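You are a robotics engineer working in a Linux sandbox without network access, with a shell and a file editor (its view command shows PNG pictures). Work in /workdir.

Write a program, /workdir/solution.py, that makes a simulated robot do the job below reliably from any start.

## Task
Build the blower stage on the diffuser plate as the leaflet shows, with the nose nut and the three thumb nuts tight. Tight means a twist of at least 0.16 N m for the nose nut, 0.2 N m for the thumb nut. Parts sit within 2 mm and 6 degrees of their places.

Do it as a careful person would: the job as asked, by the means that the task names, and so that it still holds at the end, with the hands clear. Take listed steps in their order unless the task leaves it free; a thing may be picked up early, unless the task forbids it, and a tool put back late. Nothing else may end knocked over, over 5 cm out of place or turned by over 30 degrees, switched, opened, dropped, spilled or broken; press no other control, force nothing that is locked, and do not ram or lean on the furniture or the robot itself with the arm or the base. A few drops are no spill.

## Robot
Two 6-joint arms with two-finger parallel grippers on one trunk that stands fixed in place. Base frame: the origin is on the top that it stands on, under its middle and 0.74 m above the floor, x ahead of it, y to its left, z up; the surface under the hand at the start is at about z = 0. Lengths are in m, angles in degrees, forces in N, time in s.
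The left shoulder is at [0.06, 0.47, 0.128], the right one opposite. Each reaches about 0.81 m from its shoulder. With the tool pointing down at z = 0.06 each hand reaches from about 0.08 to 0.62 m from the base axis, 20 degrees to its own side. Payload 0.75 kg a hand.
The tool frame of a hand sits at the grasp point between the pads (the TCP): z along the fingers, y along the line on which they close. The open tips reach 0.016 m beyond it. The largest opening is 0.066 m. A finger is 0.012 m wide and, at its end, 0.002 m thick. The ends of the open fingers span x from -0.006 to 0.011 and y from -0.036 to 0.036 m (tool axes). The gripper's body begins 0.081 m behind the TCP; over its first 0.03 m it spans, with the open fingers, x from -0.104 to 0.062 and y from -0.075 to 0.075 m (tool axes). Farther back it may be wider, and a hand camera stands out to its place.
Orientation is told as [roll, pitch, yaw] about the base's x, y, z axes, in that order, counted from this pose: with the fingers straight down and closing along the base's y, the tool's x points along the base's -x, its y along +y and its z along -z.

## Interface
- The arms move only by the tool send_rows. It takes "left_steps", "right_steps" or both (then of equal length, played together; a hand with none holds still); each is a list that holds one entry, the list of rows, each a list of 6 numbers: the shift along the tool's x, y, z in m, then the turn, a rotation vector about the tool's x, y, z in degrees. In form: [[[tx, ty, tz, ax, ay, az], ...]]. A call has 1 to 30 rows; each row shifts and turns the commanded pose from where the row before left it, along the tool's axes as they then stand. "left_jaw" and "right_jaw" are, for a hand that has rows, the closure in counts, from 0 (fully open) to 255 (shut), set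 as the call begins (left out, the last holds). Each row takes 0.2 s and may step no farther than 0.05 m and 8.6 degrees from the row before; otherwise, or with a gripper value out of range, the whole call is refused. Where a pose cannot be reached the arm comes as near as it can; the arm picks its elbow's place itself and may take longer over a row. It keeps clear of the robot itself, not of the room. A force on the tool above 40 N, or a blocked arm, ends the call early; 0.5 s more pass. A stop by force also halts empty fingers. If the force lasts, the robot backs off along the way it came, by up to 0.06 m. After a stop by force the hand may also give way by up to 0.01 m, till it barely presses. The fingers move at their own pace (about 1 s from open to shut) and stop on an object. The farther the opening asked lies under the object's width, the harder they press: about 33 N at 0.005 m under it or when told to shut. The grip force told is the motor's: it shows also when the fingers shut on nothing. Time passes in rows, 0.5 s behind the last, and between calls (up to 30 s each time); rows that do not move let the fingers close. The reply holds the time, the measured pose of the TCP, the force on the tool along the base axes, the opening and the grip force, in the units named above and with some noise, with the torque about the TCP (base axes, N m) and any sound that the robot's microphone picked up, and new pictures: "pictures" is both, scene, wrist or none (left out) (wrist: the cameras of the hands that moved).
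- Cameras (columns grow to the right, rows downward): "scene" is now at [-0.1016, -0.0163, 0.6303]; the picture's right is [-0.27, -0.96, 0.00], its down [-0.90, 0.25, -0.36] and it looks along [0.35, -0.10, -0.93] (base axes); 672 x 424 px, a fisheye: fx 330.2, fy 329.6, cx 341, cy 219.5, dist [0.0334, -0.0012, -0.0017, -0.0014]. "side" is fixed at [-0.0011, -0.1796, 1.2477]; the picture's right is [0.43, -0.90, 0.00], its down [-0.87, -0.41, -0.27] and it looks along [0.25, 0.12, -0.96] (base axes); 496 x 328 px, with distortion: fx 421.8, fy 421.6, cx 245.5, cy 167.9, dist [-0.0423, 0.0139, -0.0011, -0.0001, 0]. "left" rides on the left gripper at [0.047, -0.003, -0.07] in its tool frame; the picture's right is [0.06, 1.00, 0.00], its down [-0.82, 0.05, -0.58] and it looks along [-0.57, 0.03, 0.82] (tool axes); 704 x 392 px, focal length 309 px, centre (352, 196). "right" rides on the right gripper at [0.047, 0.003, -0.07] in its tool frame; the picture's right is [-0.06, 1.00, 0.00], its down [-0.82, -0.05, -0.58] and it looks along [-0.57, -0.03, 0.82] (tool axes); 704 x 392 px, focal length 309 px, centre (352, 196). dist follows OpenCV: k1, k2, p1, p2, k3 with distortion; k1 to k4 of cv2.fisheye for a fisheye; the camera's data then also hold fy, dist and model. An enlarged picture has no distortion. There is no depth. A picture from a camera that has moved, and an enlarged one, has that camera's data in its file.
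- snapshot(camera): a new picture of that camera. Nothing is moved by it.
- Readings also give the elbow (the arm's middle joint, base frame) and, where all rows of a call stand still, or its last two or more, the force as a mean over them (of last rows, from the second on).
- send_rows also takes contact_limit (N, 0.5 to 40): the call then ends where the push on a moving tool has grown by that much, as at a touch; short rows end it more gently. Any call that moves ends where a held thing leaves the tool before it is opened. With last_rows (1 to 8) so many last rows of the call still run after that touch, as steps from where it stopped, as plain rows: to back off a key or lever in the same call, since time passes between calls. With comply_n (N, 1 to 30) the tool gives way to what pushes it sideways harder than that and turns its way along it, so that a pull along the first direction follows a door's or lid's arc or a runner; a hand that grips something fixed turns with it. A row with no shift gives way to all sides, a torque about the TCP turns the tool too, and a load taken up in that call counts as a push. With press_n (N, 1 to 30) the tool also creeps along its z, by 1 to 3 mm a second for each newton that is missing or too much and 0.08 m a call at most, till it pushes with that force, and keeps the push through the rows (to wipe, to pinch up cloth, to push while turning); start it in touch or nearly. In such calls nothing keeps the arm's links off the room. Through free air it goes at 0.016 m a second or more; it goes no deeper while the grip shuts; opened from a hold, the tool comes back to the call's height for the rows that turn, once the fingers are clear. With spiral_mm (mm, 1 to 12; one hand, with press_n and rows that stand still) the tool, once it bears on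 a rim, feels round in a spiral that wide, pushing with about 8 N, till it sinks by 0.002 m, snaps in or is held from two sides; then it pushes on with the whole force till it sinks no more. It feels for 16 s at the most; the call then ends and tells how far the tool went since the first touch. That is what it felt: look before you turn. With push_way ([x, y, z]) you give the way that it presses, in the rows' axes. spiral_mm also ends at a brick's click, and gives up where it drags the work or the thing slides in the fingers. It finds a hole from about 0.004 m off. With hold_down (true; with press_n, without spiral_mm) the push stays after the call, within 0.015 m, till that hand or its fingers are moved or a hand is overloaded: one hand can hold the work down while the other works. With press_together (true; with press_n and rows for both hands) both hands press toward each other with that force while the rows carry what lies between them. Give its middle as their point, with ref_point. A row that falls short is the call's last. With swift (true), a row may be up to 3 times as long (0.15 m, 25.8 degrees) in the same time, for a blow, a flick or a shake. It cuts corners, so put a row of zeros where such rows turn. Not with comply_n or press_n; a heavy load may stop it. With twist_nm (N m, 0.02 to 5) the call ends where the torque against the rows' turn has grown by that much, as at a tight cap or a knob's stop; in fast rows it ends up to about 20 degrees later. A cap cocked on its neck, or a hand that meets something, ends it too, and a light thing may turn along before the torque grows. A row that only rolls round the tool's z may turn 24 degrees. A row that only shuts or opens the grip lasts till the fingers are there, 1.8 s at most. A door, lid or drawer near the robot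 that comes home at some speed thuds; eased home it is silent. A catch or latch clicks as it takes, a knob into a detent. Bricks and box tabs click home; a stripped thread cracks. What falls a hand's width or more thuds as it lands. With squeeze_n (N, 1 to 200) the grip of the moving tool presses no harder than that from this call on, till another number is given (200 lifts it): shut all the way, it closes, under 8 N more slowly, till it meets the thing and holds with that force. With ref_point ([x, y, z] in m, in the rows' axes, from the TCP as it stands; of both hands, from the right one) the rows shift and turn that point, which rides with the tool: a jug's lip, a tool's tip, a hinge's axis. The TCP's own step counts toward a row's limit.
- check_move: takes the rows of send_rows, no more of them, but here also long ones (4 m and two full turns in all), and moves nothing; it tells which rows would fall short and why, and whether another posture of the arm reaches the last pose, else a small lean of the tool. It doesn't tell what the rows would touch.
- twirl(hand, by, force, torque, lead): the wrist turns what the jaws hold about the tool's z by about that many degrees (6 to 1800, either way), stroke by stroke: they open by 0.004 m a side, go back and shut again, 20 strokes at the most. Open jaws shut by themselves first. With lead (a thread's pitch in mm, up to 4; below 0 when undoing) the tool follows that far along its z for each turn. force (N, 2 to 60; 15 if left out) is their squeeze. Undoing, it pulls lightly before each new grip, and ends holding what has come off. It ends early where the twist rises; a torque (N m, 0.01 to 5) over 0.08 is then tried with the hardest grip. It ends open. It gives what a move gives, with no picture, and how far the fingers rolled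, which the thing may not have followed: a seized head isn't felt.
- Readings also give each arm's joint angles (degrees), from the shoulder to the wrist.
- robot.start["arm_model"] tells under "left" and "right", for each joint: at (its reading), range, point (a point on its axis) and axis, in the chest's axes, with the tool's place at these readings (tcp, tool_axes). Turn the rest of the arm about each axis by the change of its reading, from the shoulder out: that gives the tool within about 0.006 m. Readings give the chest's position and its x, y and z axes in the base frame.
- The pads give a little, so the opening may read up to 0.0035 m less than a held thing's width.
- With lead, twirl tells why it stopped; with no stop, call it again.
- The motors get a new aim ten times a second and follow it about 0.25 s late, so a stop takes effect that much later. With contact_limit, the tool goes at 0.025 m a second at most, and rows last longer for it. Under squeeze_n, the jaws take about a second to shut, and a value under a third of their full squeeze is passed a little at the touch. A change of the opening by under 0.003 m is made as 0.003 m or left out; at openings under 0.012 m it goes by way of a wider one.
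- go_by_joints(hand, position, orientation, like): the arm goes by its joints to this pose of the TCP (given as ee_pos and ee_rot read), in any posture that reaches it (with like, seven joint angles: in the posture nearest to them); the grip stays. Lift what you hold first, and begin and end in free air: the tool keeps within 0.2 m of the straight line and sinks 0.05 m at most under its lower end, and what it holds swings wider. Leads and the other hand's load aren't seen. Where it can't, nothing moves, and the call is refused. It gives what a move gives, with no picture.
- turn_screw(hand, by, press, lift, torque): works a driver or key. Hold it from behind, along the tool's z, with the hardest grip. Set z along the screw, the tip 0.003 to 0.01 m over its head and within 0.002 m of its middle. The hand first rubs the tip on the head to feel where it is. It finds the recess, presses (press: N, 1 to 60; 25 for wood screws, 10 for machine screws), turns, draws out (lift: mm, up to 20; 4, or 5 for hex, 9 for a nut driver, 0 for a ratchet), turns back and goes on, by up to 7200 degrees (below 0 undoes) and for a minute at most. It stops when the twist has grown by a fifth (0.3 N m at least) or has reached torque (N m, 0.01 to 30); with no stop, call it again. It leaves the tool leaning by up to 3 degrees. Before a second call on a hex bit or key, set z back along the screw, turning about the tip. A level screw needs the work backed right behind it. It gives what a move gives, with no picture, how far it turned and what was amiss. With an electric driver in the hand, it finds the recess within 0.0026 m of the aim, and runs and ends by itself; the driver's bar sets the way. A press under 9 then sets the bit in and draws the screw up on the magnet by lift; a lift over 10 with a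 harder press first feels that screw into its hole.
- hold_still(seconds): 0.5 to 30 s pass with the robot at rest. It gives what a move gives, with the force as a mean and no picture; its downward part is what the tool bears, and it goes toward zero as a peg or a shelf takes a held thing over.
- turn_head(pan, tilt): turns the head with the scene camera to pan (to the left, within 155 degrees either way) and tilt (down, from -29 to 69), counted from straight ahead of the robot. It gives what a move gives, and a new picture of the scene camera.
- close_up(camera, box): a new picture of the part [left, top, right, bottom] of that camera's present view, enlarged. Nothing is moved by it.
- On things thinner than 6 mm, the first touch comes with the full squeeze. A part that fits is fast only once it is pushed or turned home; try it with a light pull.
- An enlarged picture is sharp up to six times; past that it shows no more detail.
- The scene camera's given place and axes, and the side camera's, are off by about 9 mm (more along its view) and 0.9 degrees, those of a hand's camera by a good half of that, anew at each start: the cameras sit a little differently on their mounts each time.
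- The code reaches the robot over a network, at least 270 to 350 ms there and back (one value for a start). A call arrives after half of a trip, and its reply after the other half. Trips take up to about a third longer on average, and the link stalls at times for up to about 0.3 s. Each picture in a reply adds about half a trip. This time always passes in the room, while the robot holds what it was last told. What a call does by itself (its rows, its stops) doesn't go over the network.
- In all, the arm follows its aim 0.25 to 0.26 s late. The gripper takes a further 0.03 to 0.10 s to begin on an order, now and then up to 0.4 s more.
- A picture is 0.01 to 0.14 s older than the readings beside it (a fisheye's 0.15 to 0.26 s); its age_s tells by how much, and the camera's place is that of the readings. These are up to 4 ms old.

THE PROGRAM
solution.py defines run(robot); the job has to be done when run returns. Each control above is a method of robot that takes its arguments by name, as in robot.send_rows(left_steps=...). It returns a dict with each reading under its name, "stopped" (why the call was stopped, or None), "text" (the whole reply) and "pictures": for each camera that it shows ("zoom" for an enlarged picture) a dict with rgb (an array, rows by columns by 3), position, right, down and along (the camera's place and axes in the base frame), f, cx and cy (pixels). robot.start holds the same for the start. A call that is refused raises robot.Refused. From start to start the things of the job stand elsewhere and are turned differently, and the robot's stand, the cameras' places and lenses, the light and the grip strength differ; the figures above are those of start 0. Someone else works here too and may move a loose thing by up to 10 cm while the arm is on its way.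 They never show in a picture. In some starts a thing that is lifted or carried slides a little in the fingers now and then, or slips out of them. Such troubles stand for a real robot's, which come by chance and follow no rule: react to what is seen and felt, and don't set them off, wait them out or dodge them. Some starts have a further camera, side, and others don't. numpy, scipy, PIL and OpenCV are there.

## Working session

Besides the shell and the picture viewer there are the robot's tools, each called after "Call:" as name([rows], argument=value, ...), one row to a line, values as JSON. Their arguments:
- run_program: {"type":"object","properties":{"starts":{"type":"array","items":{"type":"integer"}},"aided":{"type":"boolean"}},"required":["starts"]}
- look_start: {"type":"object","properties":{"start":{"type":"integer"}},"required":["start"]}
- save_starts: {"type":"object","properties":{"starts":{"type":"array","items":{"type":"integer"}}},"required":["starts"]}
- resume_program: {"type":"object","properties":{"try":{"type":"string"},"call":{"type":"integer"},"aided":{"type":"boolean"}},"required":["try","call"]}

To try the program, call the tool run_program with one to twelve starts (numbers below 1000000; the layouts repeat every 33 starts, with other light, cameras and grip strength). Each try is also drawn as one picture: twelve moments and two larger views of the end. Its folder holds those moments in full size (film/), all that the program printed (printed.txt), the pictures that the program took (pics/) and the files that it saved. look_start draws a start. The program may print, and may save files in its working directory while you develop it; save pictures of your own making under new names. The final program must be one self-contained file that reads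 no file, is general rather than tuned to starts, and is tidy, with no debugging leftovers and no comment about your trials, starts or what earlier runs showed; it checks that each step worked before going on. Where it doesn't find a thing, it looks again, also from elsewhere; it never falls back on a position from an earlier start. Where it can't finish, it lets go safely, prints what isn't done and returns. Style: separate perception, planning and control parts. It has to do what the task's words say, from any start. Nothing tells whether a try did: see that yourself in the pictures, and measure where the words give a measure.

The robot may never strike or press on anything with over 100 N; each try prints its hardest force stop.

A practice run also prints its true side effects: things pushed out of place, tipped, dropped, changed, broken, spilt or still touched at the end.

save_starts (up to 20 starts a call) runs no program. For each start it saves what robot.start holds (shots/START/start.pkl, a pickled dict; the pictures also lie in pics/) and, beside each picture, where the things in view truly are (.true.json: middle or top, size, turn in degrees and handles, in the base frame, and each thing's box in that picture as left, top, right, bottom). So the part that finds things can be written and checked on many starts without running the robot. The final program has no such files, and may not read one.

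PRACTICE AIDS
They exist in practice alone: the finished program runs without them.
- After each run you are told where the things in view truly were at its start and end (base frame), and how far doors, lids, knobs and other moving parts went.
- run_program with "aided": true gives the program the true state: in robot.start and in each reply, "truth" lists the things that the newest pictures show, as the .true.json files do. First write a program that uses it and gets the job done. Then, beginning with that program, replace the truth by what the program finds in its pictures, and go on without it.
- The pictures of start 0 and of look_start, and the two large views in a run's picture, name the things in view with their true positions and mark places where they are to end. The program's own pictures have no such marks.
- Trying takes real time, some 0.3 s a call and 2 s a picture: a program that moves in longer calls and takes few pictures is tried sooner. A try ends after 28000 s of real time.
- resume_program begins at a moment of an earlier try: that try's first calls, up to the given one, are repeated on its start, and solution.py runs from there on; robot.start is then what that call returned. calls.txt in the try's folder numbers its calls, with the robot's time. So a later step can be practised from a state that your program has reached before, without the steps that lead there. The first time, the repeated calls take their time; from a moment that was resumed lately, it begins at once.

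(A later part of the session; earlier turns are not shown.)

Call:
run_program(starts=[114,115,116,117,118,119,120,121,122,123,124,125])

```text
start 114: the program ran to its end; ended at 1512 s after 782 calls; force stops 0; side effects: none; picture: runs/043_start114/film.png
truly, at the start (base frame, m): diffuser vane middle [0.319, 0.354, 0.011], turned -99.0 degrees; diffuser vane middle [0.079, -0.036, 0.011], turned 43.0 degrees; diffuser vane middle [0.369, 0.149, 0.011], turned -41.0 degrees; diffuser vane middle [0.468, -0.03, 0.011], turned -31.0 degrees; diffuser vane middle [0.285, 0.276, 0.011], turned 143.0 degrees; diffuser vane middle [0.175, 0.216, 0.011], turned -170.0 degrees; diffuser vane middle [0.377, 0.385, 0.011], turned -112.0 degrees; diffuser vane middle [0.369, 0.104, 0.011], turned 1.0 degrees; diffuser vane middle [0.163, -0.078, 0.011], turned -109.0 degrees; shaft collar middle [0.303, 0.222, 0.005], turned -93.0 degrees; labyrinth seal middle [0.172, 0.346, 0.006], turned 109.0 degrees; stage impeller middle [0.197, 0.089, 0.023], turned 129.0 degrees; inlet shroud middle [0.53, -0.46, 0.023], turned 140.0 degrees; spacer sleeve middle [0.198, -0.443, 0.008], turned -2.0 degrees; spacer sleeve middle [0.188, -0.19, 0.008], turned -132.0 degrees; spacer sleeve middle [0.267, -0.262, 0.008], turned -163.0 degrees
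truly, at the end (base frame, m): diffuser vane middle [0.278, -0.151, 0.055], turned -65.0 degrees; diffuser vane middle [0.252, -0.119, 0.055], turned -105.0 degrees; diffuser vane middle [0.37, -0.102, 0.055], turned 55.0 degrees; diffuser vane middle [0.318, -0.16, 0.055], turned -25.0 degrees; diffuser vane middle [0.254, -0.078, 0.055], turned -145.0 degrees; diffuser vane middle [0.354, -0.141, 0.055], turned 15.0 degrees; diffuser vane middle [0.282, -0.047, 0.055], turned 175.0 degrees; diffuser vane middle [0.358, -0.063, 0.055], turned 95.0 degrees; diffuser vane middle [0.323, -0.041, 0.055], turned 135.0 degrees; shaft collar middle [0.31, -0.099, 0.041], turned 28.0 degrees; labyrinth seal middle [0.31, -0.1, 0.038], turned -69.0 degrees; stage impeller middle [0.31, -0.1, 0.069], turned 129.0 degrees; inlet shroud middle [0.303, -0.112, 0.089], turned 150.0 degrees; spacer sleeve middle [0.404, -0.1, 0.058], turned 58.0 degrees; spacer sleeve middle [0.263, -0.018, 0.058], turned -72.0 degrees; spacer sleeve middle [0.263, -0.182, 0.058], turned -133.0 degrees
[]
clock 1512.2 calls 783 pics 131 real 4174 cpu 68 seated 20

start 115: the program ran to its end; ended at 1368 s after 729 calls; force stops 0; side effects: none; picture: runs/043_start115/film.png
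truly, at the start (base frame, m): diffuser vane middle [0.461, -0.095, 0.011], turned -94.0 degrees; diffuser vane middle [0.176, 0.15, 0.011], turned -79.0 degrees; diffuser vane middle [0.186, 0.396, 0.011], turned 160.0 degrees; diffuser vane middle [0.413, 0.375, 0.011], turned -38.0 degrees; diffuser vane middle [0.147, -0.031, 0.011], turned 27.0 degrees; diffuser vane middle [0.403, 0.32, 0.011], turned 62.0 degrees; diffuser vane middle [0.198, 0.054, 0.011], turned -6.0 degrees; diffuser vane middle [0.115, 0.044, 0.011], turned -70.0 degrees; diffuser vane middle [0.268, 0.099, 0.011], turned -34.0 degrees; shaft collar middle [0.439, 0.07, 0.005], turned -75.0 degrees; labyrinth seal middle [0.355, 0.072, 0.006], turned 21.0 degrees; stage impeller middle [0.422, 0.226, 0.023], turned -82.0 degrees; inlet shroud middle [0.508, -0.513, 0.023], turned -89.0 degrees; spacer sleeve middle [0.351, -0.361, 0.008], turned 40.0 degrees; spacer sleeve middle [0.477, -0.001, 0.008], turned -32.0 degrees; spacer sleeve middle [0.176, -0.104, 0.008], turned 92.0 degrees
truly, at the end (base frame, m): diffuser vane middle [0.322, -0.041, 0.055], turned 135.0 degrees; diffuser vane middle [0.282, -0.046, 0.055], turned 175.0 degrees; diffuser vane middle [0.354, -0.141, 0.055], turned 15.0 degrees; diffuser vane middle [0.254, -0.077, 0.055], turned -145.0 degrees; diffuser vane middle [0.278, -0.151, 0.055], turned -65.0 degrees; diffuser vane middle [0.37, -0.103, 0.055], turned 54.0 degrees; diffuser vane middle [0.318, -0.16, 0.055], turned -25.0 degrees; diffuser vane middle [0.253, -0.119, 0.055], turned -105.0 degrees; diffuser vane middle [0.357, -0.064, 0.055], turned 95.0 degrees; labyrinth seal middle [0.31, -0.1, 0.038], turned 21.0 degrees; stage impeller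 middle [0.31, -0.1, 0.069], turned -25.0 degrees; inlet shroud middle [0.508, -0.513, 0.023], turned -89.0 degrees; spacer sleeve middle [0.351, -0.361, 0.008], turned 40.0 degrees; spacer sleeve middle [0.477, -0.001, 0.008], turned -32.0 degrees; spacer sleeve middle [0.176, -0.104, 0.008], turned 92.0 degrees; nose nut middle [0.399, -0.258, 0.01], turned -96.0 degrees
   721 #361 TROUBLE the fingers missed the nose nut
   731 #365 TROUBLE the nose nut is no longer where it was
   756 #378 TROUBLE the fingers missed the nose nut
   775 #390 TROUBLE the fingers missed the nose nut
   794 #402 TROUBLE the fingers missed the nose nut
   813 #413 TROUBLE the fingers missed the nose nut
  1037 #544 TROUBLE the nose nut did not catch its thread
  1067 #560 TROUBLE the fingers missed the nose nut
  1181 #633 TROUBLE the nose nut did not go in
  1214 #648 TROUBLE the fingers missed the nose nut
  1342 #720 GIVEN UP the nose nut has shifted too far in the fingers
['fit 1 x nose nut', 'fit 3 x spacer sleeve', 'fit 1 x inlet shroud', 'fit 3 x thumb nut']
clock 1367.8 calls 730 pics 146 real 3782 cpu 64 seated 12

start 116: the program ran to its end; ended at 1496 s after 793 calls; force stops 0; side effects: none; picture: runs/043_start116/film.png
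truly, at the start (base frame, m): diffuser vane middle [0.37, 0.122, 0.011], turned 116.0 degrees; diffuser vane middle [0.131, -0.034, 0.011], turned 38.0 degrees; diffuser vane middle [0.295, 0.12, 0.011], turned 47.0 degrees; diffuser vane middle [0.298, 0.017, 0.011], turned -16.0 degrees; diffuser vane middle [0.474, 0.012, 0.011], turned -46.0 degrees; diffuser vane middle [0.486, 0.214, 0.011], turned 96.0 degrees; diffuser vane middle [0.17, 0.337, 0.011], turned 115.0 degrees; diffuser vane middle [0.351, -0.258, 0.011], turned -130.0 degrees; diffuser vane middle [0.472, -0.116, 0.011], turned -106.0 degrees; shaft collar middle [0.115, 0.359, 0.005], turned -139.0 degrees; labyrinth seal middle [0.275, 0.205, 0.006], turned -141.0 degrees; stage impeller middle [0.422, 0.376, 0.023], turned 138.0 degrees; inlet shroud middle [0.44, -0.465, 0.023], turned 135.0 degrees; spacer sleeve middle [0.452, -0.243, 0.008], turned -98.0 degrees; spacer sleeve middle [0.396, 0.043, 0.008], turned -126.0 degrees; spacer sleeve middle [0.147, -0.121, 0.008], turned -70.0 degrees
truly, at the end (base frame, m): diffuser vane middle [0.282, -0.047, 0.055], turned 175.0 degrees; diffuser vane middle [0.357, -0.063, 0.055], turned 95.0 degrees; diffuser vane middle [0.323, -0.041, 0.055], turned 135.0 degrees; diffuser vane middle [0.355, -0.141, 0.055], turned 15.0 degrees; diffuser vane middle [0.278, -0.152, 0.055], turned -65.0 degrees; diffuser vane middle [0.254, -0.078, 0.055], turned -144.0 degrees; diffuser vane middle [0.318, -0.16, 0.055], turned -25.0 degrees; diffuser vane middle [0.252, -0.119, 0.055], turned -105.0 degrees; shaft collar middle [0.31, -0.1, 0.041], turned 11.0 degrees; labyrinth seal middle [0.31, -0.1, 0.038], turned -54.0 degrees; stage impeller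 middle [0.31, -0.1, 0.069], turned 174.0 degrees; inlet shroud middle [0.303, -0.112, 0.089], turned 150.0 degrees; spacer sleeve middle [0.263, -0.019, 0.058], turned -155.0 degrees; spacer sleeve middle [0.404, -0.1, 0.058], turned -156.0 degrees; spacer sleeve middle [0.262, -0.182, 0.058], turned -101.0 degrees; nose nut middle [0.31, -0.1, 0.105], turned 87.0 degrees
   153 #55 TROUBLE the right arm was stopped: stopped in row 1 (right hand): the held thing left the tool; the commanded pose is n
[]
clock 1495.6 calls 794 pics 123 real 4089 cpu 57 seated 20

start 117: the program ran to its end; ended at 1647 s after 883 calls; force stops 0; side effects: none; picture: runs/043_start117/film.png
truly, at the start (base frame, m): diffuser vane middle [0.147, 0.243, 0.011], turned 29.0 degrees; diffuser vane middle [0.16, 0.175, 0.011], turned -157.0 degrees; diffuser vane middle [0.221, 0.43, 0.011], turned -155.0 degrees; diffuser vane middle [0.198, 0.505, 0.011], turned -120.0 degrees; diffuser vane middle [0.278, 0.664, 0.011], turned -179.0 degrees; diffuser vane middle [0.096, 0.314, 0.011], turned 67.0 degrees; diffuser vane middle [0.115, 0.154, 0.011], turned -81.0 degrees; diffuser vane middle [0.446, 0.116, 0.011], turned 100.0 degrees; diffuser vane middle [0.371, 0.593, 0.011], turned -141.0 degrees; shaft collar middle [0.337, 0.492, 0.005], turned -97.0 degrees; labyrinth seal middle [0.323, 0.393, 0.006], turned 150.0 degrees; stage impeller middle [0.523, 0.477, 0.023], turned 24.0 degrees; inlet shroud middle [0.476, -0.243, 0.023], turned -8.0 degrees; spacer sleeve middle [0.222, -0.178, 0.008], turned -34.0 degrees; spacer sleeve middle [0.229, -0.105, 0.008], turned 59.0 degrees; nose nut middle [0.315, 0.31, 0.011], turned 21.0 degrees
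truly, at the end (base frame, m): diffuser vane middle [0.355, 0.059, 0.055], turned 15.0 degrees; diffuser vane middle [0.282, 0.153, 0.055], turned 175.0 degrees; diffuser vane middle [0.278, 0.049, 0.055], turned -65.0 degrees; diffuser vane middle [0.357, 0.137, 0.055], turned 95.0 degrees; diffuser vane middle [0.37, 0.098, 0.055], turned 55.0 degrees; diffuser vane middle [0.252, 0.082, 0.055], turned -105.0 degrees; diffuser vane middle [0.318, 0.04, 0.055], turned -25.0 degrees; diffuser vane middle [0.323, 0.159, 0.055], turned 136.0 degrees; labyrinth seal middle [0.31, 0.1, 0.038], turned 24.0 degrees; stage impeller middle [0.31, 0.1, 0.069], turned -128.0 degrees; inlet shroud middle [0.303, 0.089, 0.089], turned 150.0 degrees; nose nut middle [0.31, 0.1, 0.105], turned -35.0 degrees; thumb nut middle [0.263, 0.019, 0.08], turned -62.0 degrees; thumb nut middle [0.404, 0.1, 0.08], turned -22.0 degrees; thumb nut middle [0.263, 0.181, 0.08], turned -115.0 degrees
   489 #259 TROUBLE the left arm was stopped: stopped in row 4 (left hand): the held thing left the tool; the commanded pose is no
[]
clock 1646.6 calls 884 pics 133 real 4516 cpu 80 seated 20

start 118: the program ran to its end; ended at 1570 s after 800 calls; force stops 0; side effects: none; picture: runs/043_start118/film.png
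truly, at the start (base frame, m): diffuser vane middle [0.28, 0.079, 0.011], turned -63.0 degrees; diffuser vane middle [0.476, 0.018, 0.011], turned -173.0 degrees; diffuser vane middle [0.083, 0.261, 0.011], turned 53.0 degrees; diffuser vane middle [0.327, -0.248, 0.011], turned -154.0 degrees; diffuser vane middle [0.17, 0.249, 0.011], turned 120.0 degrees; diffuser vane middle [0.161, 0.075, 0.011], turned 45.0 degrees; diffuser vane middle [0.165, -0.139, 0.011], turned -76.0 degrees; diffuser vane middle [0.084, 0.08, 0.011], turned 66.0 degrees; diffuser vane middle [0.378, 0.229, 0.011], turned 165.0 degrees; shaft collar middle [0.407, 0.346, 0.005], turned 80.0 degrees; labyrinth seal middle [0.339, 0.156, 0.006], turned -41.0 degrees; stage impeller middle [0.288, 0.331, 0.023], turned -94.0 degrees; inlet shroud middle [0.427, -0.409, 0.023], turned -71.0 degrees; spacer sleeve middle [0.183, -0.384, 0.008], turned 36.0 degrees; spacer sleeve middle [0.164, -0.016, 0.008], turned -78.0 degrees; nose nut middle [0.486, 0.402, 0.011], turned -179.0 degrees
truly, at the end (base frame, m): diffuser vane middle [0.355, -0.09, 0.055], turned 15.0 degrees; diffuser vane middle [0.357, -0.013, 0.055], turned 95.0 degrees; diffuser vane middle [0.254, -0.027, 0.055], turned -145.0 degrees; diffuser vane middle [0.278, -0.102, 0.055], turned -65.0 degrees; diffuser vane middle [0.322, 0.009, 0.055], turned 135.0 degrees; diffuser vane middle [0.371, -0.052, 0.055], turned 54.0 degrees; diffuser vane middle [0.282, 0.004, 0.055], turned 175.0 degrees; shaft collar middle [0.31, -0.051, 0.041], turned -9.0 degrees; labyrinth seal middle [0.31, -0.05, 0.038], turned -70.0 degrees; stage impeller middle [0.31, -0.05, 0.069], turned -153.0 degrees; inlet shroud middle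 [0.303, -0.039, 0.089], turned 30.0 degrees; spacer sleeve middle [0.263, -0.132, 0.058], turned -169.0 degrees; nose nut middle [0.31, -0.05, 0.105], turned -159.0 degrees; thumb nut middle [0.263, -0.131, 0.08], turned 138.0 degrees; thumb nut middle [0.404, -0.05, 0.08], turned -132.0 degrees; thumb nut middle [0.263, 0.031, 0.08], turned -65.0 degrees
   353 #153 TROUBLE the diffuser vane is no longer where it was
[]
clock 1569.8 calls 801 pics 130 real 4307 cpu 52 seated 20

start 119: the program ran to its end; ended at 1519 s after 819 calls; force stops 0; side effects: none; picture: runs/043_start119/film.png
truly, at the start (base frame, m): diffuser vane middle [0.234, 0.297, 0.011], turned -71.0 degrees; diffuser vane middle [0.114, -0.114, 0.011], turned 122.0 degrees; diffuser vane middle [0.058, 0.172, 0.011], turned 135.0 degrees; diffuser vane middle [0.311, 0.283, 0.011], turned -172.0 degrees; diffuser vane middle [0.332, 0.104, 0.011], turned -166.0 degrees; diffuser vane middle [0.484, 0.083, 0.011], turned -105.0 degrees; diffuser vane middle [0.34, 0.143, 0.011], turned 169.0 degrees; diffuser vane middle [0.1, 0.002, 0.011], turned 24.0 degrees; diffuser vane middle [0.449, -0.034, 0.011], turned -116.0 degrees; shaft collar middle [0.191, 0.148, 0.005], turned -60.0 degrees; labyrinth seal middle [0.372, 0.39, 0.006], turned -91.0 degrees; stage impeller middle [0.473, 0.358, 0.023], turned 79.0 degrees; inlet shroud middle [0.423, -0.459, 0.023], turned -100.0 degrees; spacer sleeve middle [0.287, -0.46, 0.008], turned -68.0 degrees; spacer sleeve middle [0.345, -0.241, 0.008], turned 84.0 degrees; spacer sleeve middle [0.473, 0.034, 0.008], turned -114.0 degrees
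truly, at the end (base frame, m): diffuser vane middle [0.358, -0.013, 0.055], turned 95.0 degrees; diffuser vane middle [0.323, 0.009, 0.055], turned 135.0 degrees; diffuser vane middle [0.254, -0.027, 0.055], turned -145.0 degrees; diffuser vane middle [0.355, -0.091, 0.055], turned 15.0 degrees; diffuser vane middle [0.282, 0.004, 0.055], turned 175.0 degrees; diffuser vane middle [0.37, -0.053, 0.055], turned 55.0 degrees; diffuser vane middle [0.277, -0.101, 0.055], turned -65.0 degrees; diffuser vane middle [0.318, -0.11, 0.055], turned -25.0 degrees; shaft collar middle [0.31, -0.05, 0.041], turned -151.0 degrees; labyrinth seal middle [0.31, -0.05, 0.038], turned 150.0 degrees; stage impeller middle [0.31, -0.05, 0.069], turned 19.0 degrees; inlet shroud middle [0.303, -0.04, 0.089], turned 30.0 degrees; spacer sleeve middle [0.404, -0.05, 0.058], turned -142.0 degrees; nose nut middle [0.31, -0.05, 0.105], turned -140.0 degrees; thumb nut middle [0.263, -0.131, 0.08], turned -162.0 degrees; thumb nut middle [0.263, 0.031, 0.08], turned 144.0 degrees
[]
clock 1518.5 calls 820 pics 123 real 4234 cpu 46 seated 20

start 120: the program ran to its end; ended at 1462 s after 767 calls; force stops 0; side effects: none; picture: runs/043_start120/film.png
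truly, at the start (base frame, m): diffuser vane middle [0.169, 0.227, 0.011], turned 31.0 degrees; diffuser vane middle [0.075, 0.085, 0.011], turned -139.0 degrees; diffuser vane middle [0.199, 0.139, 0.011], turned 60.0 degrees; diffuser vane middle [0.4, -0.132, 0.011], turned -113.0 degrees; diffuser vane middle [0.483, 0.341, 0.011], turned -35.0 degrees; diffuser vane middle [0.277, 0.35, 0.011], turned -56.0 degrees; diffuser vane middle [0.055, -0.083, 0.011], turned -5.0 degrees; diffuser vane middle [0.184, 0.364, 0.011], turned -63.0 degrees; diffuser vane middle [0.25, 0.286, 0.011], turned 154.0 degrees; shaft collar middle [0.251, 0.132, 0.005], turned -27.0 degrees; labyrinth seal middle [0.324, 0.261, 0.006], turned -167.0 degrees; stage impeller middle [0.361, 0.139, 0.023], turned -101.0 degrees; inlet shroud middle [0.353, -0.381, 0.023], turned 177.0 degrees; spacer sleeve middle [0.124, -0.012, 0.008], turned 168.0 degrees; spacer sleeve middle [0.116, -0.055, 0.008], turned -24.0 degrees; spacer sleeve middle [0.171, -0.388, 0.008], turned 71.0 degrees
truly, at the end (base frame, m): diffuser vane middle [0.321, -0.053, 0.055], turned 55.0 degrees; diffuser vane middle [0.304, -0.091, 0.055], turned 15.0 degrees; diffuser vane middle [0.308, -0.014, 0.055], turned 95.0 degrees; diffuser vane middle [0.273, 0.009, 0.055], turned 135.0 degrees; diffuser vane middle [0.204, -0.027, 0.055], turned -145.0 degrees; diffuser vane middle [0.232, 0.004, 0.055], turned 175.0 degrees; diffuser vane middle [0.227, -0.102, 0.055], turned -65.0 degrees; diffuser vane middle [0.269, -0.11, 0.055], turned -25.0 degrees; diffuser vane middle [0.202, -0.068, 0.055], turned -105.0 degrees; shaft collar middle [0.26, -0.05, 0.041], turned -27.0 degrees; labyrinth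 seal middle [0.26, -0.05, 0.038], turned -137.0 degrees; stage impeller middle [0.26, -0.05, 0.069], turned -97.0 degrees; inlet shroud middle [0.273, -0.051, 0.089], turned -90.0 degrees; spacer sleeve middle [0.354, -0.051, 0.058], turned -132.0 degrees; spacer sleeve middle [0.213, -0.132, 0.058], turned 6.0 degrees; spacer sleeve middle [0.213, 0.031, 0.058], turned -20.0 degrees
   125 #45 TROUBLE the diffuser vane is no longer where it was
[]
clock 1461.4 calls 768 pics 127 real 4104 cpu 55 seated 20

start 121: the program ran to its end; ended at 1571 s after 834 calls; force stops 0; side effects: none; picture: runs/043_start121/film.png
truly, at the start (base frame, m): diffuser vane middle [0.202, 0.222, 0.011], turned 4.0 degrees; diffuser vane middle [0.387, 0.369, 0.011], turned 100.0 degrees; diffuser vane middle [0.38, 0.501, 0.011], turned -57.0 degrees; diffuser vane middle [0.331, 0.44, 0.011], turned 151.0 degrees; diffuser vane middle [0.359, 0.309, 0.011], turned 8.0 degrees; diffuser vane middle [0.121, 0.137, 0.011], turned -22.0 degrees; diffuser vane middle [0.47, 0.273, 0.011], turned -149.0 degrees; diffuser vane middle [0.46, 0.074, 0.011], turned -168.0 degrees; diffuser vane middle [0.236, 0.312, 0.011], turned -161.0 degrees; shaft collar middle [0.303, 0.277, 0.005], turned -63.0 degrees; labyrinth seal middle [0.135, 0.352, 0.006], turned -147.0 degrees; stage impeller middle [0.461, 0.45, 0.023], turned -14.0 degrees; inlet shroud middle [0.218, -0.323, 0.023], turned 178.0 degrees; spacer sleeve middle [0.26, 0.262, 0.008], turned -39.0 degrees; spacer sleeve middle [0.066, 0.023, 0.008], turned 3.0 degrees; spacer sleeve middle [0.341, -0.087, 0.008], turned -106.0 degrees
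truly, at the end (base frame, m): diffuser vane middle [0.354, 0.06, 0.055], turned 15.0 degrees; diffuser vane middle [0.277, 0.049, 0.055], turned -65.0 degrees; diffuser vane middle [0.322, 0.159, 0.055], turned 135.0 degrees; diffuser vane middle [0.252, 0.082, 0.055], turned -105.0 degrees; diffuser vane middle [0.318, 0.04, 0.055], turned -25.0 degrees; diffuser vane middle [0.37, 0.098, 0.055], turned 55.0 degrees; diffuser vane middle [0.282, 0.154, 0.055], turned 175.0 degrees; diffuser vane middle [0.358, 0.137, 0.055], turned 95.0 degrees; diffuser vane middle [0.254, 0.123, 0.055], turned -145.0 degrees; shaft collar middle [0.31, 0.1, 0.041], turned -96.0 degrees; labyrinth seal middle [0.31, 0.1, 0.038], turned -145.0 degrees; stage impeller middle [0.31, 0.1, 0.069], turned 15.0 degrees; inlet shroud middle [0.304, 0.088, 0.089], turned 150.0 degrees; spacer sleeve middle [0.263, 0.182, 0.058], turned 51.0 degrees; spacer sleeve middle [0.404, 0.1, 0.058], turned -144.0 degrees; spacer sleeve middle [0.263, 0.018, 0.058], turned -137.0 degrees
   259 #123 TROUBLE the left arm was stopped: stopped in row 5 (left hand): the held thing left the tool; the commanded pose is no
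  1367 #727 TROUBLE the right arm was stopped: stopped in row 2 (right hand): the held thing left the tool; the commanded pose is 
  1392 #742 TROUBLE the right arm was stopped: stopped in row 1 (right hand): the held thing left the tool; the commanded pose is 
[]
clock 1570.8 calls 835 pics 141 real 4356 cpu 73 seated 20

start 122: the program ran to its end; ended at 1571 s after 867 calls; force stops 0; side effects: none; picture: runs/043_start122/film.png
truly, at the start (base frame, m): diffuser vane middle [0.445, 0.339, 0.011], turned -147.0 degrees; diffuser vane middle [0.31, 0.123, 0.011], turned -83.0 degrees; diffuser vane middle [0.132, 0.272, 0.011], turned -11.0 degrees; diffuser vane middle [0.023, 0.339, 0.011], turned 90.0 degrees; diffuser vane middle [0.332, 0.24, 0.011], turned 116.0 degrees; diffuser vane middle [0.0, 0.104, 0.011], turned -67.0 degrees; diffuser vane middle [0.132, 0.336, 0.011], turned 5.0 degrees; diffuser vane middle [0.412, 0.117, 0.011], turned 75.0 degrees; diffuser vane middle [0.362, 0.186, 0.011], turned 11.0 degrees; shaft collar middle [0.242, 0.211, 0.005], turned 85.0 degrees; labyrinth seal middle [0.172, 0.198, 0.006], turned 6.0 degrees; stage impeller middle [0.33, 0.454, 0.023], turned 172.0 degrees; inlet shroud middle [0.363, -0.455, 0.023], turned 57.0 degrees; spacer sleeve middle [0.083, -0.086, 0.008], turned -161.0 degrees; nose nut middle [0.058, 0.136, 0.011], turned -160.0 degrees; thumb nut middle [0.06, -0.346, 0.008], turned 54.0 degrees
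truly, at the end (base frame, m): diffuser vane middle [0.204, -0.027, 0.055], turned -145.0 degrees; diffuser vane middle [0.32, -0.052, 0.055], turned 55.0 degrees; diffuser vane middle [0.202, -0.068, 0.055], turned -105.0 degrees; diffuser vane middle [0.232, 0.004, 0.055], turned 175.0 degrees; diffuser vane middle [0.228, -0.101, 0.055], turned -65.0 degrees; diffuser vane middle [0.268, -0.11, 0.055], turned -25.0 degrees; diffuser vane middle [0.305, -0.091, 0.055], turned 15.0 degrees; diffuser vane middle [0.308, -0.013, 0.055], turned 95.0 degrees; shaft collar middle [0.26, -0.049, 0.041], turned 146.0 degrees; labyrinth seal middle [0.26, -0.05, 0.038], turned 38.0 degrees; stage impeller middle [0.26, -0.05, 0.069], turned 136.0 degrees; inlet shroud middle [0.26, -0.065, 0.088], turned -177.0 degrees; spacer sleeve middle [0.213, 0.032, 0.058], turned -101.0 degrees; nose nut middle [0.26, -0.05, 0.105], turned -66.0 degrees; thumb nut middle [0.213, 0.031, 0.079], turned -132.0 degrees; thumb nut middle [0.213, -0.131, 0.079], turned 100.0 degrees
   944 #529 TROUBLE a finger landed on something at the spacer sleeve
[]
clock 1571.0 calls 868 pics 128 real 4239 cpu 58 seated 20

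start 123: the program ran to its end; ended at 1373 s after 738 calls; force stops 0; side effects: none; picture: runs/043_start123/film.png
truly, at the start (base frame, m): diffuser vane middle [0.485, 0.068, 0.011], turned -149.0 degrees; diffuser vane middle [0.295, 0.089, 0.011], turned 39.0 degrees; diffuser vane middle [0.142, 0.201, 0.011], turned -62.0 degrees; diffuser vane middle [0.12, 0.257, 0.011], turned -124.0 degrees; diffuser vane middle [0.296, -0.221, 0.011], turned -56.0 degrees; diffuser vane middle [0.085, 0.152, 0.011], turned 103.0 degrees; diffuser vane middle [0.454, -0.068, 0.011], turned -21.0 degrees; diffuser vane middle [0.126, 0.301, 0.011], turned -170.0 degrees; diffuser vane middle [0.496, 0.312, 0.011], turned -150.0 degrees; shaft collar middle [0.254, 0.16, 0.005], turned 77.0 degrees; labyrinth seal middle [0.432, 0.136, 0.006], turned 55.0 degrees; stage impeller middle [0.375, 0.26, 0.023], turned -128.0 degrees; inlet shroud middle [0.39, -0.42, 0.023], turned -90.0 degrees; spacer sleeve middle [0.257, -0.422, 0.008], turned 82.0 degrees; spacer sleeve middle [0.211, 0.169, 0.008], turned 133.0 degrees; spacer sleeve middle [0.401, -0.235, 0.008], turned 168.0 degrees
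truly, at the end (base frame, m): diffuser vane middle [0.253, -0.069, 0.055], turned -105.0 degrees; diffuser vane middle [0.37, -0.053, 0.055], turned 55.0 degrees; diffuser vane middle [0.282, 0.003, 0.055], turned 175.0 degrees; diffuser vane middle [0.355, -0.091, 0.055], turned 15.0 degrees; diffuser vane middle [0.318, -0.11, 0.055], turned -25.0 degrees; diffuser vane middle [0.323, 0.008, 0.055], turned 135.0 degrees; diffuser vane middle [0.278, -0.102, 0.055], turned -65.0 degrees; diffuser vane middle [0.358, -0.013, 0.055], turned 95.0 degrees; diffuser vane middle [0.254, -0.027, 0.055], turned -145.0 degrees; shaft collar middle [0.31, -0.05, 0.041], turned 167.0 degrees; labyrinth seal middle [0.31, -0.05, 0.038], turned 56.0 degrees; stage impeller middle [0.31, -0.05, 0.069], turned -98.0 degrees; inlet shroud middle [0.303, -0.04, 0.089], turned 30.0 degrees; spacer sleeve middle [0.263, 0.032, 0.058], turned -138.0 degrees; nose nut middle [0.31, -0.05, 0.105], turned -156.0 degrees; thumb nut middle [0.263, 0.031, 0.08], turned -37.0 degrees
[]
clock 1373.2 calls 739 pics 122 real 3812 cpu 44 seated 20

start 124: the program ran to its end; ended at 1594 s after 808 calls; force stops 0; side effects: none; picture: runs/043_start124/film.png
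truly, at the start (base frame, m): diffuser vane middle [0.301, 0.282, 0.011], turned -79.0 degrees; diffuser vane middle [0.218, 0.417, 0.011], turned 22.0 degrees; diffuser vane middle [0.351, 0.398, 0.011], turned -171.0 degrees; diffuser vane middle [0.458, 0.163, 0.011], turned -81.0 degrees; diffuser vane middle [0.477, 0.272, 0.011], turned -36.0 degrees; diffuser vane middle [0.399, 0.329, 0.011], turned -20.0 degrees; diffuser vane middle [0.347, 0.292, 0.011], turned 82.0 degrees; diffuser vane middle [0.203, 0.217, 0.011], turned 10.0 degrees; diffuser vane middle [0.346, 0.223, 0.011], turned 64.0 degrees; shaft collar middle [0.419, 0.61, 0.005], turned 130.0 degrees; labyrinth seal middle [0.224, 0.293, 0.006], turned -158.0 degrees; stage impeller middle [0.473, 0.499, 0.023], turned 107.0 degrees; inlet shroud middle [0.395, -0.276, 0.023], turned -139.0 degrees; spacer sleeve middle [0.163, 0.166, 0.008], turned 80.0 degrees; spacer sleeve middle [0.161, 0.12, 0.008], turned 33.0 degrees; spacer sleeve middle [0.36, -0.066, 0.008], turned -178.0 degrees
truly, at the end (base frame, m): diffuser vane middle [0.322, 0.159, 0.055], turned 135.0 degrees; diffuser vane middle [0.252, 0.082, 0.055], turned -105.0 degrees; diffuser vane middle [0.254, 0.123, 0.055], turned -145.0 degrees; diffuser vane middle [0.282, 0.154, 0.055], turned 175.0 degrees; diffuser vane middle [0.37, 0.097, 0.055], turned 55.0 degrees; diffuser vane middle [0.355, 0.06, 0.055], turned 15.0 degrees; diffuser vane middle [0.318, 0.04, 0.055], turned -25.0 degrees; diffuser vane middle [0.277, 0.049, 0.055], turned -65.0 degrees; diffuser vane middle [0.357, 0.137, 0.055], turned 95.0 degrees; shaft collar middle [0.31, 0.1, 0.041], turned -49.0 degrees; labyrinth seal middle [0.31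, 0.1, 0.038], turned -159.0 degrees; stage impeller middle [0.31, 0.1, 0.069], turned -43.0 degrees; inlet shroud middle [0.304, 0.111, 0.089], turned 30.0 degrees; spacer sleeve middle [0.404, 0.1, 0.058], turned 109.0 degrees; nose nut middle [0.31, 0.1, 0.105], turned -160.0 degrees; thumb nut middle [0.263, 0.019, 0.08], turned -40.0 degrees
[]
clock 1593.5 calls 809 pics 131 real 4405 cpu 55 seated 20

start 125: the program ran to its end; ended at 36 s after 26 calls; force stops 0; side effects: none; picture: runs/043_start125/film.png
truly, at the start (base frame, m): diffuser vane middle [0.331, 0.397, 0.011], turned 105.0 degrees; diffuser vane middle [0.16, -0.015, 0.011], turned -38.0 degrees; diffuser vane middle [0.257, 0.234, 0.011], turned -61.0 degrees; diffuser vane middle [0.169, 0.144, 0.011], turned -88.0 degrees; diffuser vane middle [0.254, 0.31, 0.011], turned -80.0 degrees; diffuser vane middle [0.457, 0.054, 0.011], turned 128.0 degrees; diffuser vane middle [0.412, 0.133, 0.011], turned 126.0 degrees; diffuser vane middle [0.354, 0.277, 0.011], turned -173.0 degrees; diffuser vane middle [0.494, 0.216, 0.011], turned 125.0 degrees; shaft collar middle [0.16, 0.049, 0.005], turned 127.0 degrees; labyrinth seal middle [0.067, 0.103, 0.006], turned -156.0 degrees; stage impeller middle [0.5, 0.413, 0.023], turned 89.0 degrees; inlet shroud middle [0.351, -0.392, 0.023], turned -109.0 degrees; spacer sleeve middle [0.34, -0.183, 0.008], turned 76.0 degrees; spacer sleeve middle [0.374, -0.14, 0.008], turned 36.0 degrees; spacer sleeve middle [0.13, -0.254, 0.008], turned 153.0 degrees
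truly, at the end (base frame, m): diffuser vane middle [0.331, 0.397, 0.011], turned 105.0 degrees; diffuser vane middle [0.16, -0.015, 0.011], turned -38.0 degrees; diffuser vane middle [0.257, 0.234, 0.011], turned -61.0 degrees; diffuser vane middle [0.169, 0.144, 0.011], turned -88.0 degrees; diffuser vane middle [0.254, 0.31, 0.011], turned -80.0 degrees; diffuser vane middle [0.457, 0.054, 0.011], turned 128.0 degrees; diffuser vane middle [0.412, 0.133, 0.011], turned 126.0 degrees; diffuser vane middle [0.354, 0.277, 0.011], turned -173.0 degrees; diffuser vane middle [0.494, 0.216, 0.011], turned 125.0 degrees; shaft collar middle [0.16, 0.049, 0.005], turned 127.0 degrees; labyrinth seal middle [0.067, 0.103, 0.006], turned -156.0 degrees; stage impeller middle [0.5, 0.413, 0.023], turned 89.0 degrees; inlet shroud middle [0.351, -0.392, 0.023], turned -109.0 degrees; spacer sleeve middle [0.34, -0.183, 0.008], turned 76.0 degrees; spacer sleeve middle [0.374, -0.14, 0.008], turned 36.0 degrees; spacer sleeve middle [0.13, -0.254, 0.008], turned 153.0 degrees
    35 #26 GIVEN UP the plate, the mat or the leaflet was not found
['fit 9 x diffuser vane', 'fit 1 x shaft collar', 'fit 1 x labyrinth seal', 'fit 1 x impeller', 'fit 1 x nose nut', 'fit 3 x spacer sleeve', 'fit 1 x inlet shroud', 'fit 3 x thumb nut']
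clock 35.3 calls 27 pics 0 real 131 cpu 5 seated None
```

```bash
cd /workdir; grep -n "shroud" -A25 runs/043_start122/lines.txt | grep -n "MOVE.*shroud" -A60 | cut -c1-220 | head -90; cat runs/043_start125/lines.txt; ls runs/043_start125 runs/043_start125/pics | head -50
```

```text
28:203:  1062 #598 MOVE 23 inlet shroud right lean 0 spin 210 w 54 from [ 113. -413.] to [ 0.  0. 66.] cost 0.1
29-204-  1072 #601   confirm [0.6, 0.6] [ 0.2 -1.   1.  -0.  -0.   7.4] v 109
30-205-  1080 #607   picked 54.4 28.2 elbow 120
31-206-  1090 #609   sight False False False
32-207-  1090 #610   held 0.6 [ 0.4  0.6  0.2 -0.1 -0.1  0.7] v 111
33-208-  1096 #614   sink [0.  0.2 4.1] -> [  1.1   1.1 -10.1  -0.3  -1.    0.2] aim -5.5
34-209-  1098 #616   sink [  1.8   0.4 -22.3] -> [  1.9   0.3 -23.3   0.1  -0.6   0.1] aim -26.5
35-210-  1102 #618   seated 0.0 [ 2.1  0.3  0.1  0.1 -0.1  0.2] v 112
36-211-  1104 #620   seated 0.66 [ 1.9  0.2 -0.2 -0.  -0.  -0.5] v 113
37-212-  1104 #620 MOVE 24 thumb nut right lean 0 spin 330 w 26 from [ -92. -266.] to [94.  0. 72.] cost 0.0
38-213-  1111 #622   confirm [0.45, 0.44] [ 0.9 -0.5 -0.2  0.   0.   0. ] v 114
39-214-  1123 #633   picked 24.8 5.0 elbow 147
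40-215-  1133 #635   sight False False False
41-216-  1133 #636   held 0.86 [-1.   0.1  0.4 -0.  -0.1 -0.1] v 116
42-217-  1140 #642   sink [-0.2 -0.3  5.5] -> [ 0.  -0.6 -5.2 -0.2 -1.2 -0.2] aim -5.5
43-218-  1141 #643   sink [ 0.  -0.6 -5.2] -> [ -0.4  -0.7 -11.1  -0.4  -1.6  -0.2] aim -15.5
44-219-r 1145 #644 z81.6 y0.5 tilt1.4 el64 op24.8 32.9N 154:0.04:1.6
45-220-   1148 #647   fast True [94.9, 94.9, 94.9, 94.9]
46-221- r 1159 #651 z81.9 y0.5 tilt1.4 el64 op24.8 33.4N 154:0.02:1.4
47-222- r 1169 #655 z82.0 y0.6 tilt1.6 el63 op24.8 33.2N 154:0.00:1.6
48-223- r 1180 #659 z77.3 y0.5 tilt2.2 el63 op24.8 33.2N 154:0.03:1.3
49-224- r 1194 #666 z78.6 y0.4 tilt0.4 el66 op24.4 32.9N 154:0.03:1.0
50-225- r 1202 #668 z78.7 y0.1 tilt0.5 el67 op24.4 32.9N 154:0.02:1.1
51-226- r 1210 #672 z77.5 y0.7 tilt0.3 el66 op24.4 32.9N -139:0.02:2.2 -123:0.05:2.4 -108:0.05:2.8 -93:0.08:2.8 -77:0.06:2.9 -62:0.05:2.9 -47:0.09:3.0 -32:0.05:3.0 -16:0.01:2.8 -1:0.06:2.6 15:0.07:2.5 30:0.03:2.3 46:0.05
52-227-r 1244 #698 z77.0 y0.7 tilt0.2 el66 op24.8 32.5N -150:0.18:2.3 -145:0.25:2.3 -140:0.30:2.4 -136:0.33:2.6
53-228-  1252 #703   seated 0.69 [-0.1  0.3  0.1  0.   0.   0. ] v 117
    35 #26 GIVEN UP the plate, the mat or the leaflet was not found
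runs/043_start125:
calls.txt
film
film.png
kept.pkl
lines.txt
log.pkl
pics
printed.txt
solution.py
states.pkl

runs/043_start125/pics:
000_left.json
000_left.png
000_right.json
000_right.png
000_scene.json
000_scene.png
000_side.json
000_side.png
003_scene.json
003_scene.png
004_zoom.json
004_zoom.png
005_scene.json
005_scene.png
006_zoom.json
006_zoom.png
007_scene.json
007_scene.png
008_zoom.json
008_zoom.png
009_scene.json
009_scene.png
010_zoom.json
010_zoom.png
011_scene.json
011_scene.png
012_zoom.json
012_zoom.png
013_scene.json
013_scene.png
014_zoom.json
014_zoom.png
015_scene.json
015_scene.png
016_zoom.json
016_zoom.png
017_scene.json
```

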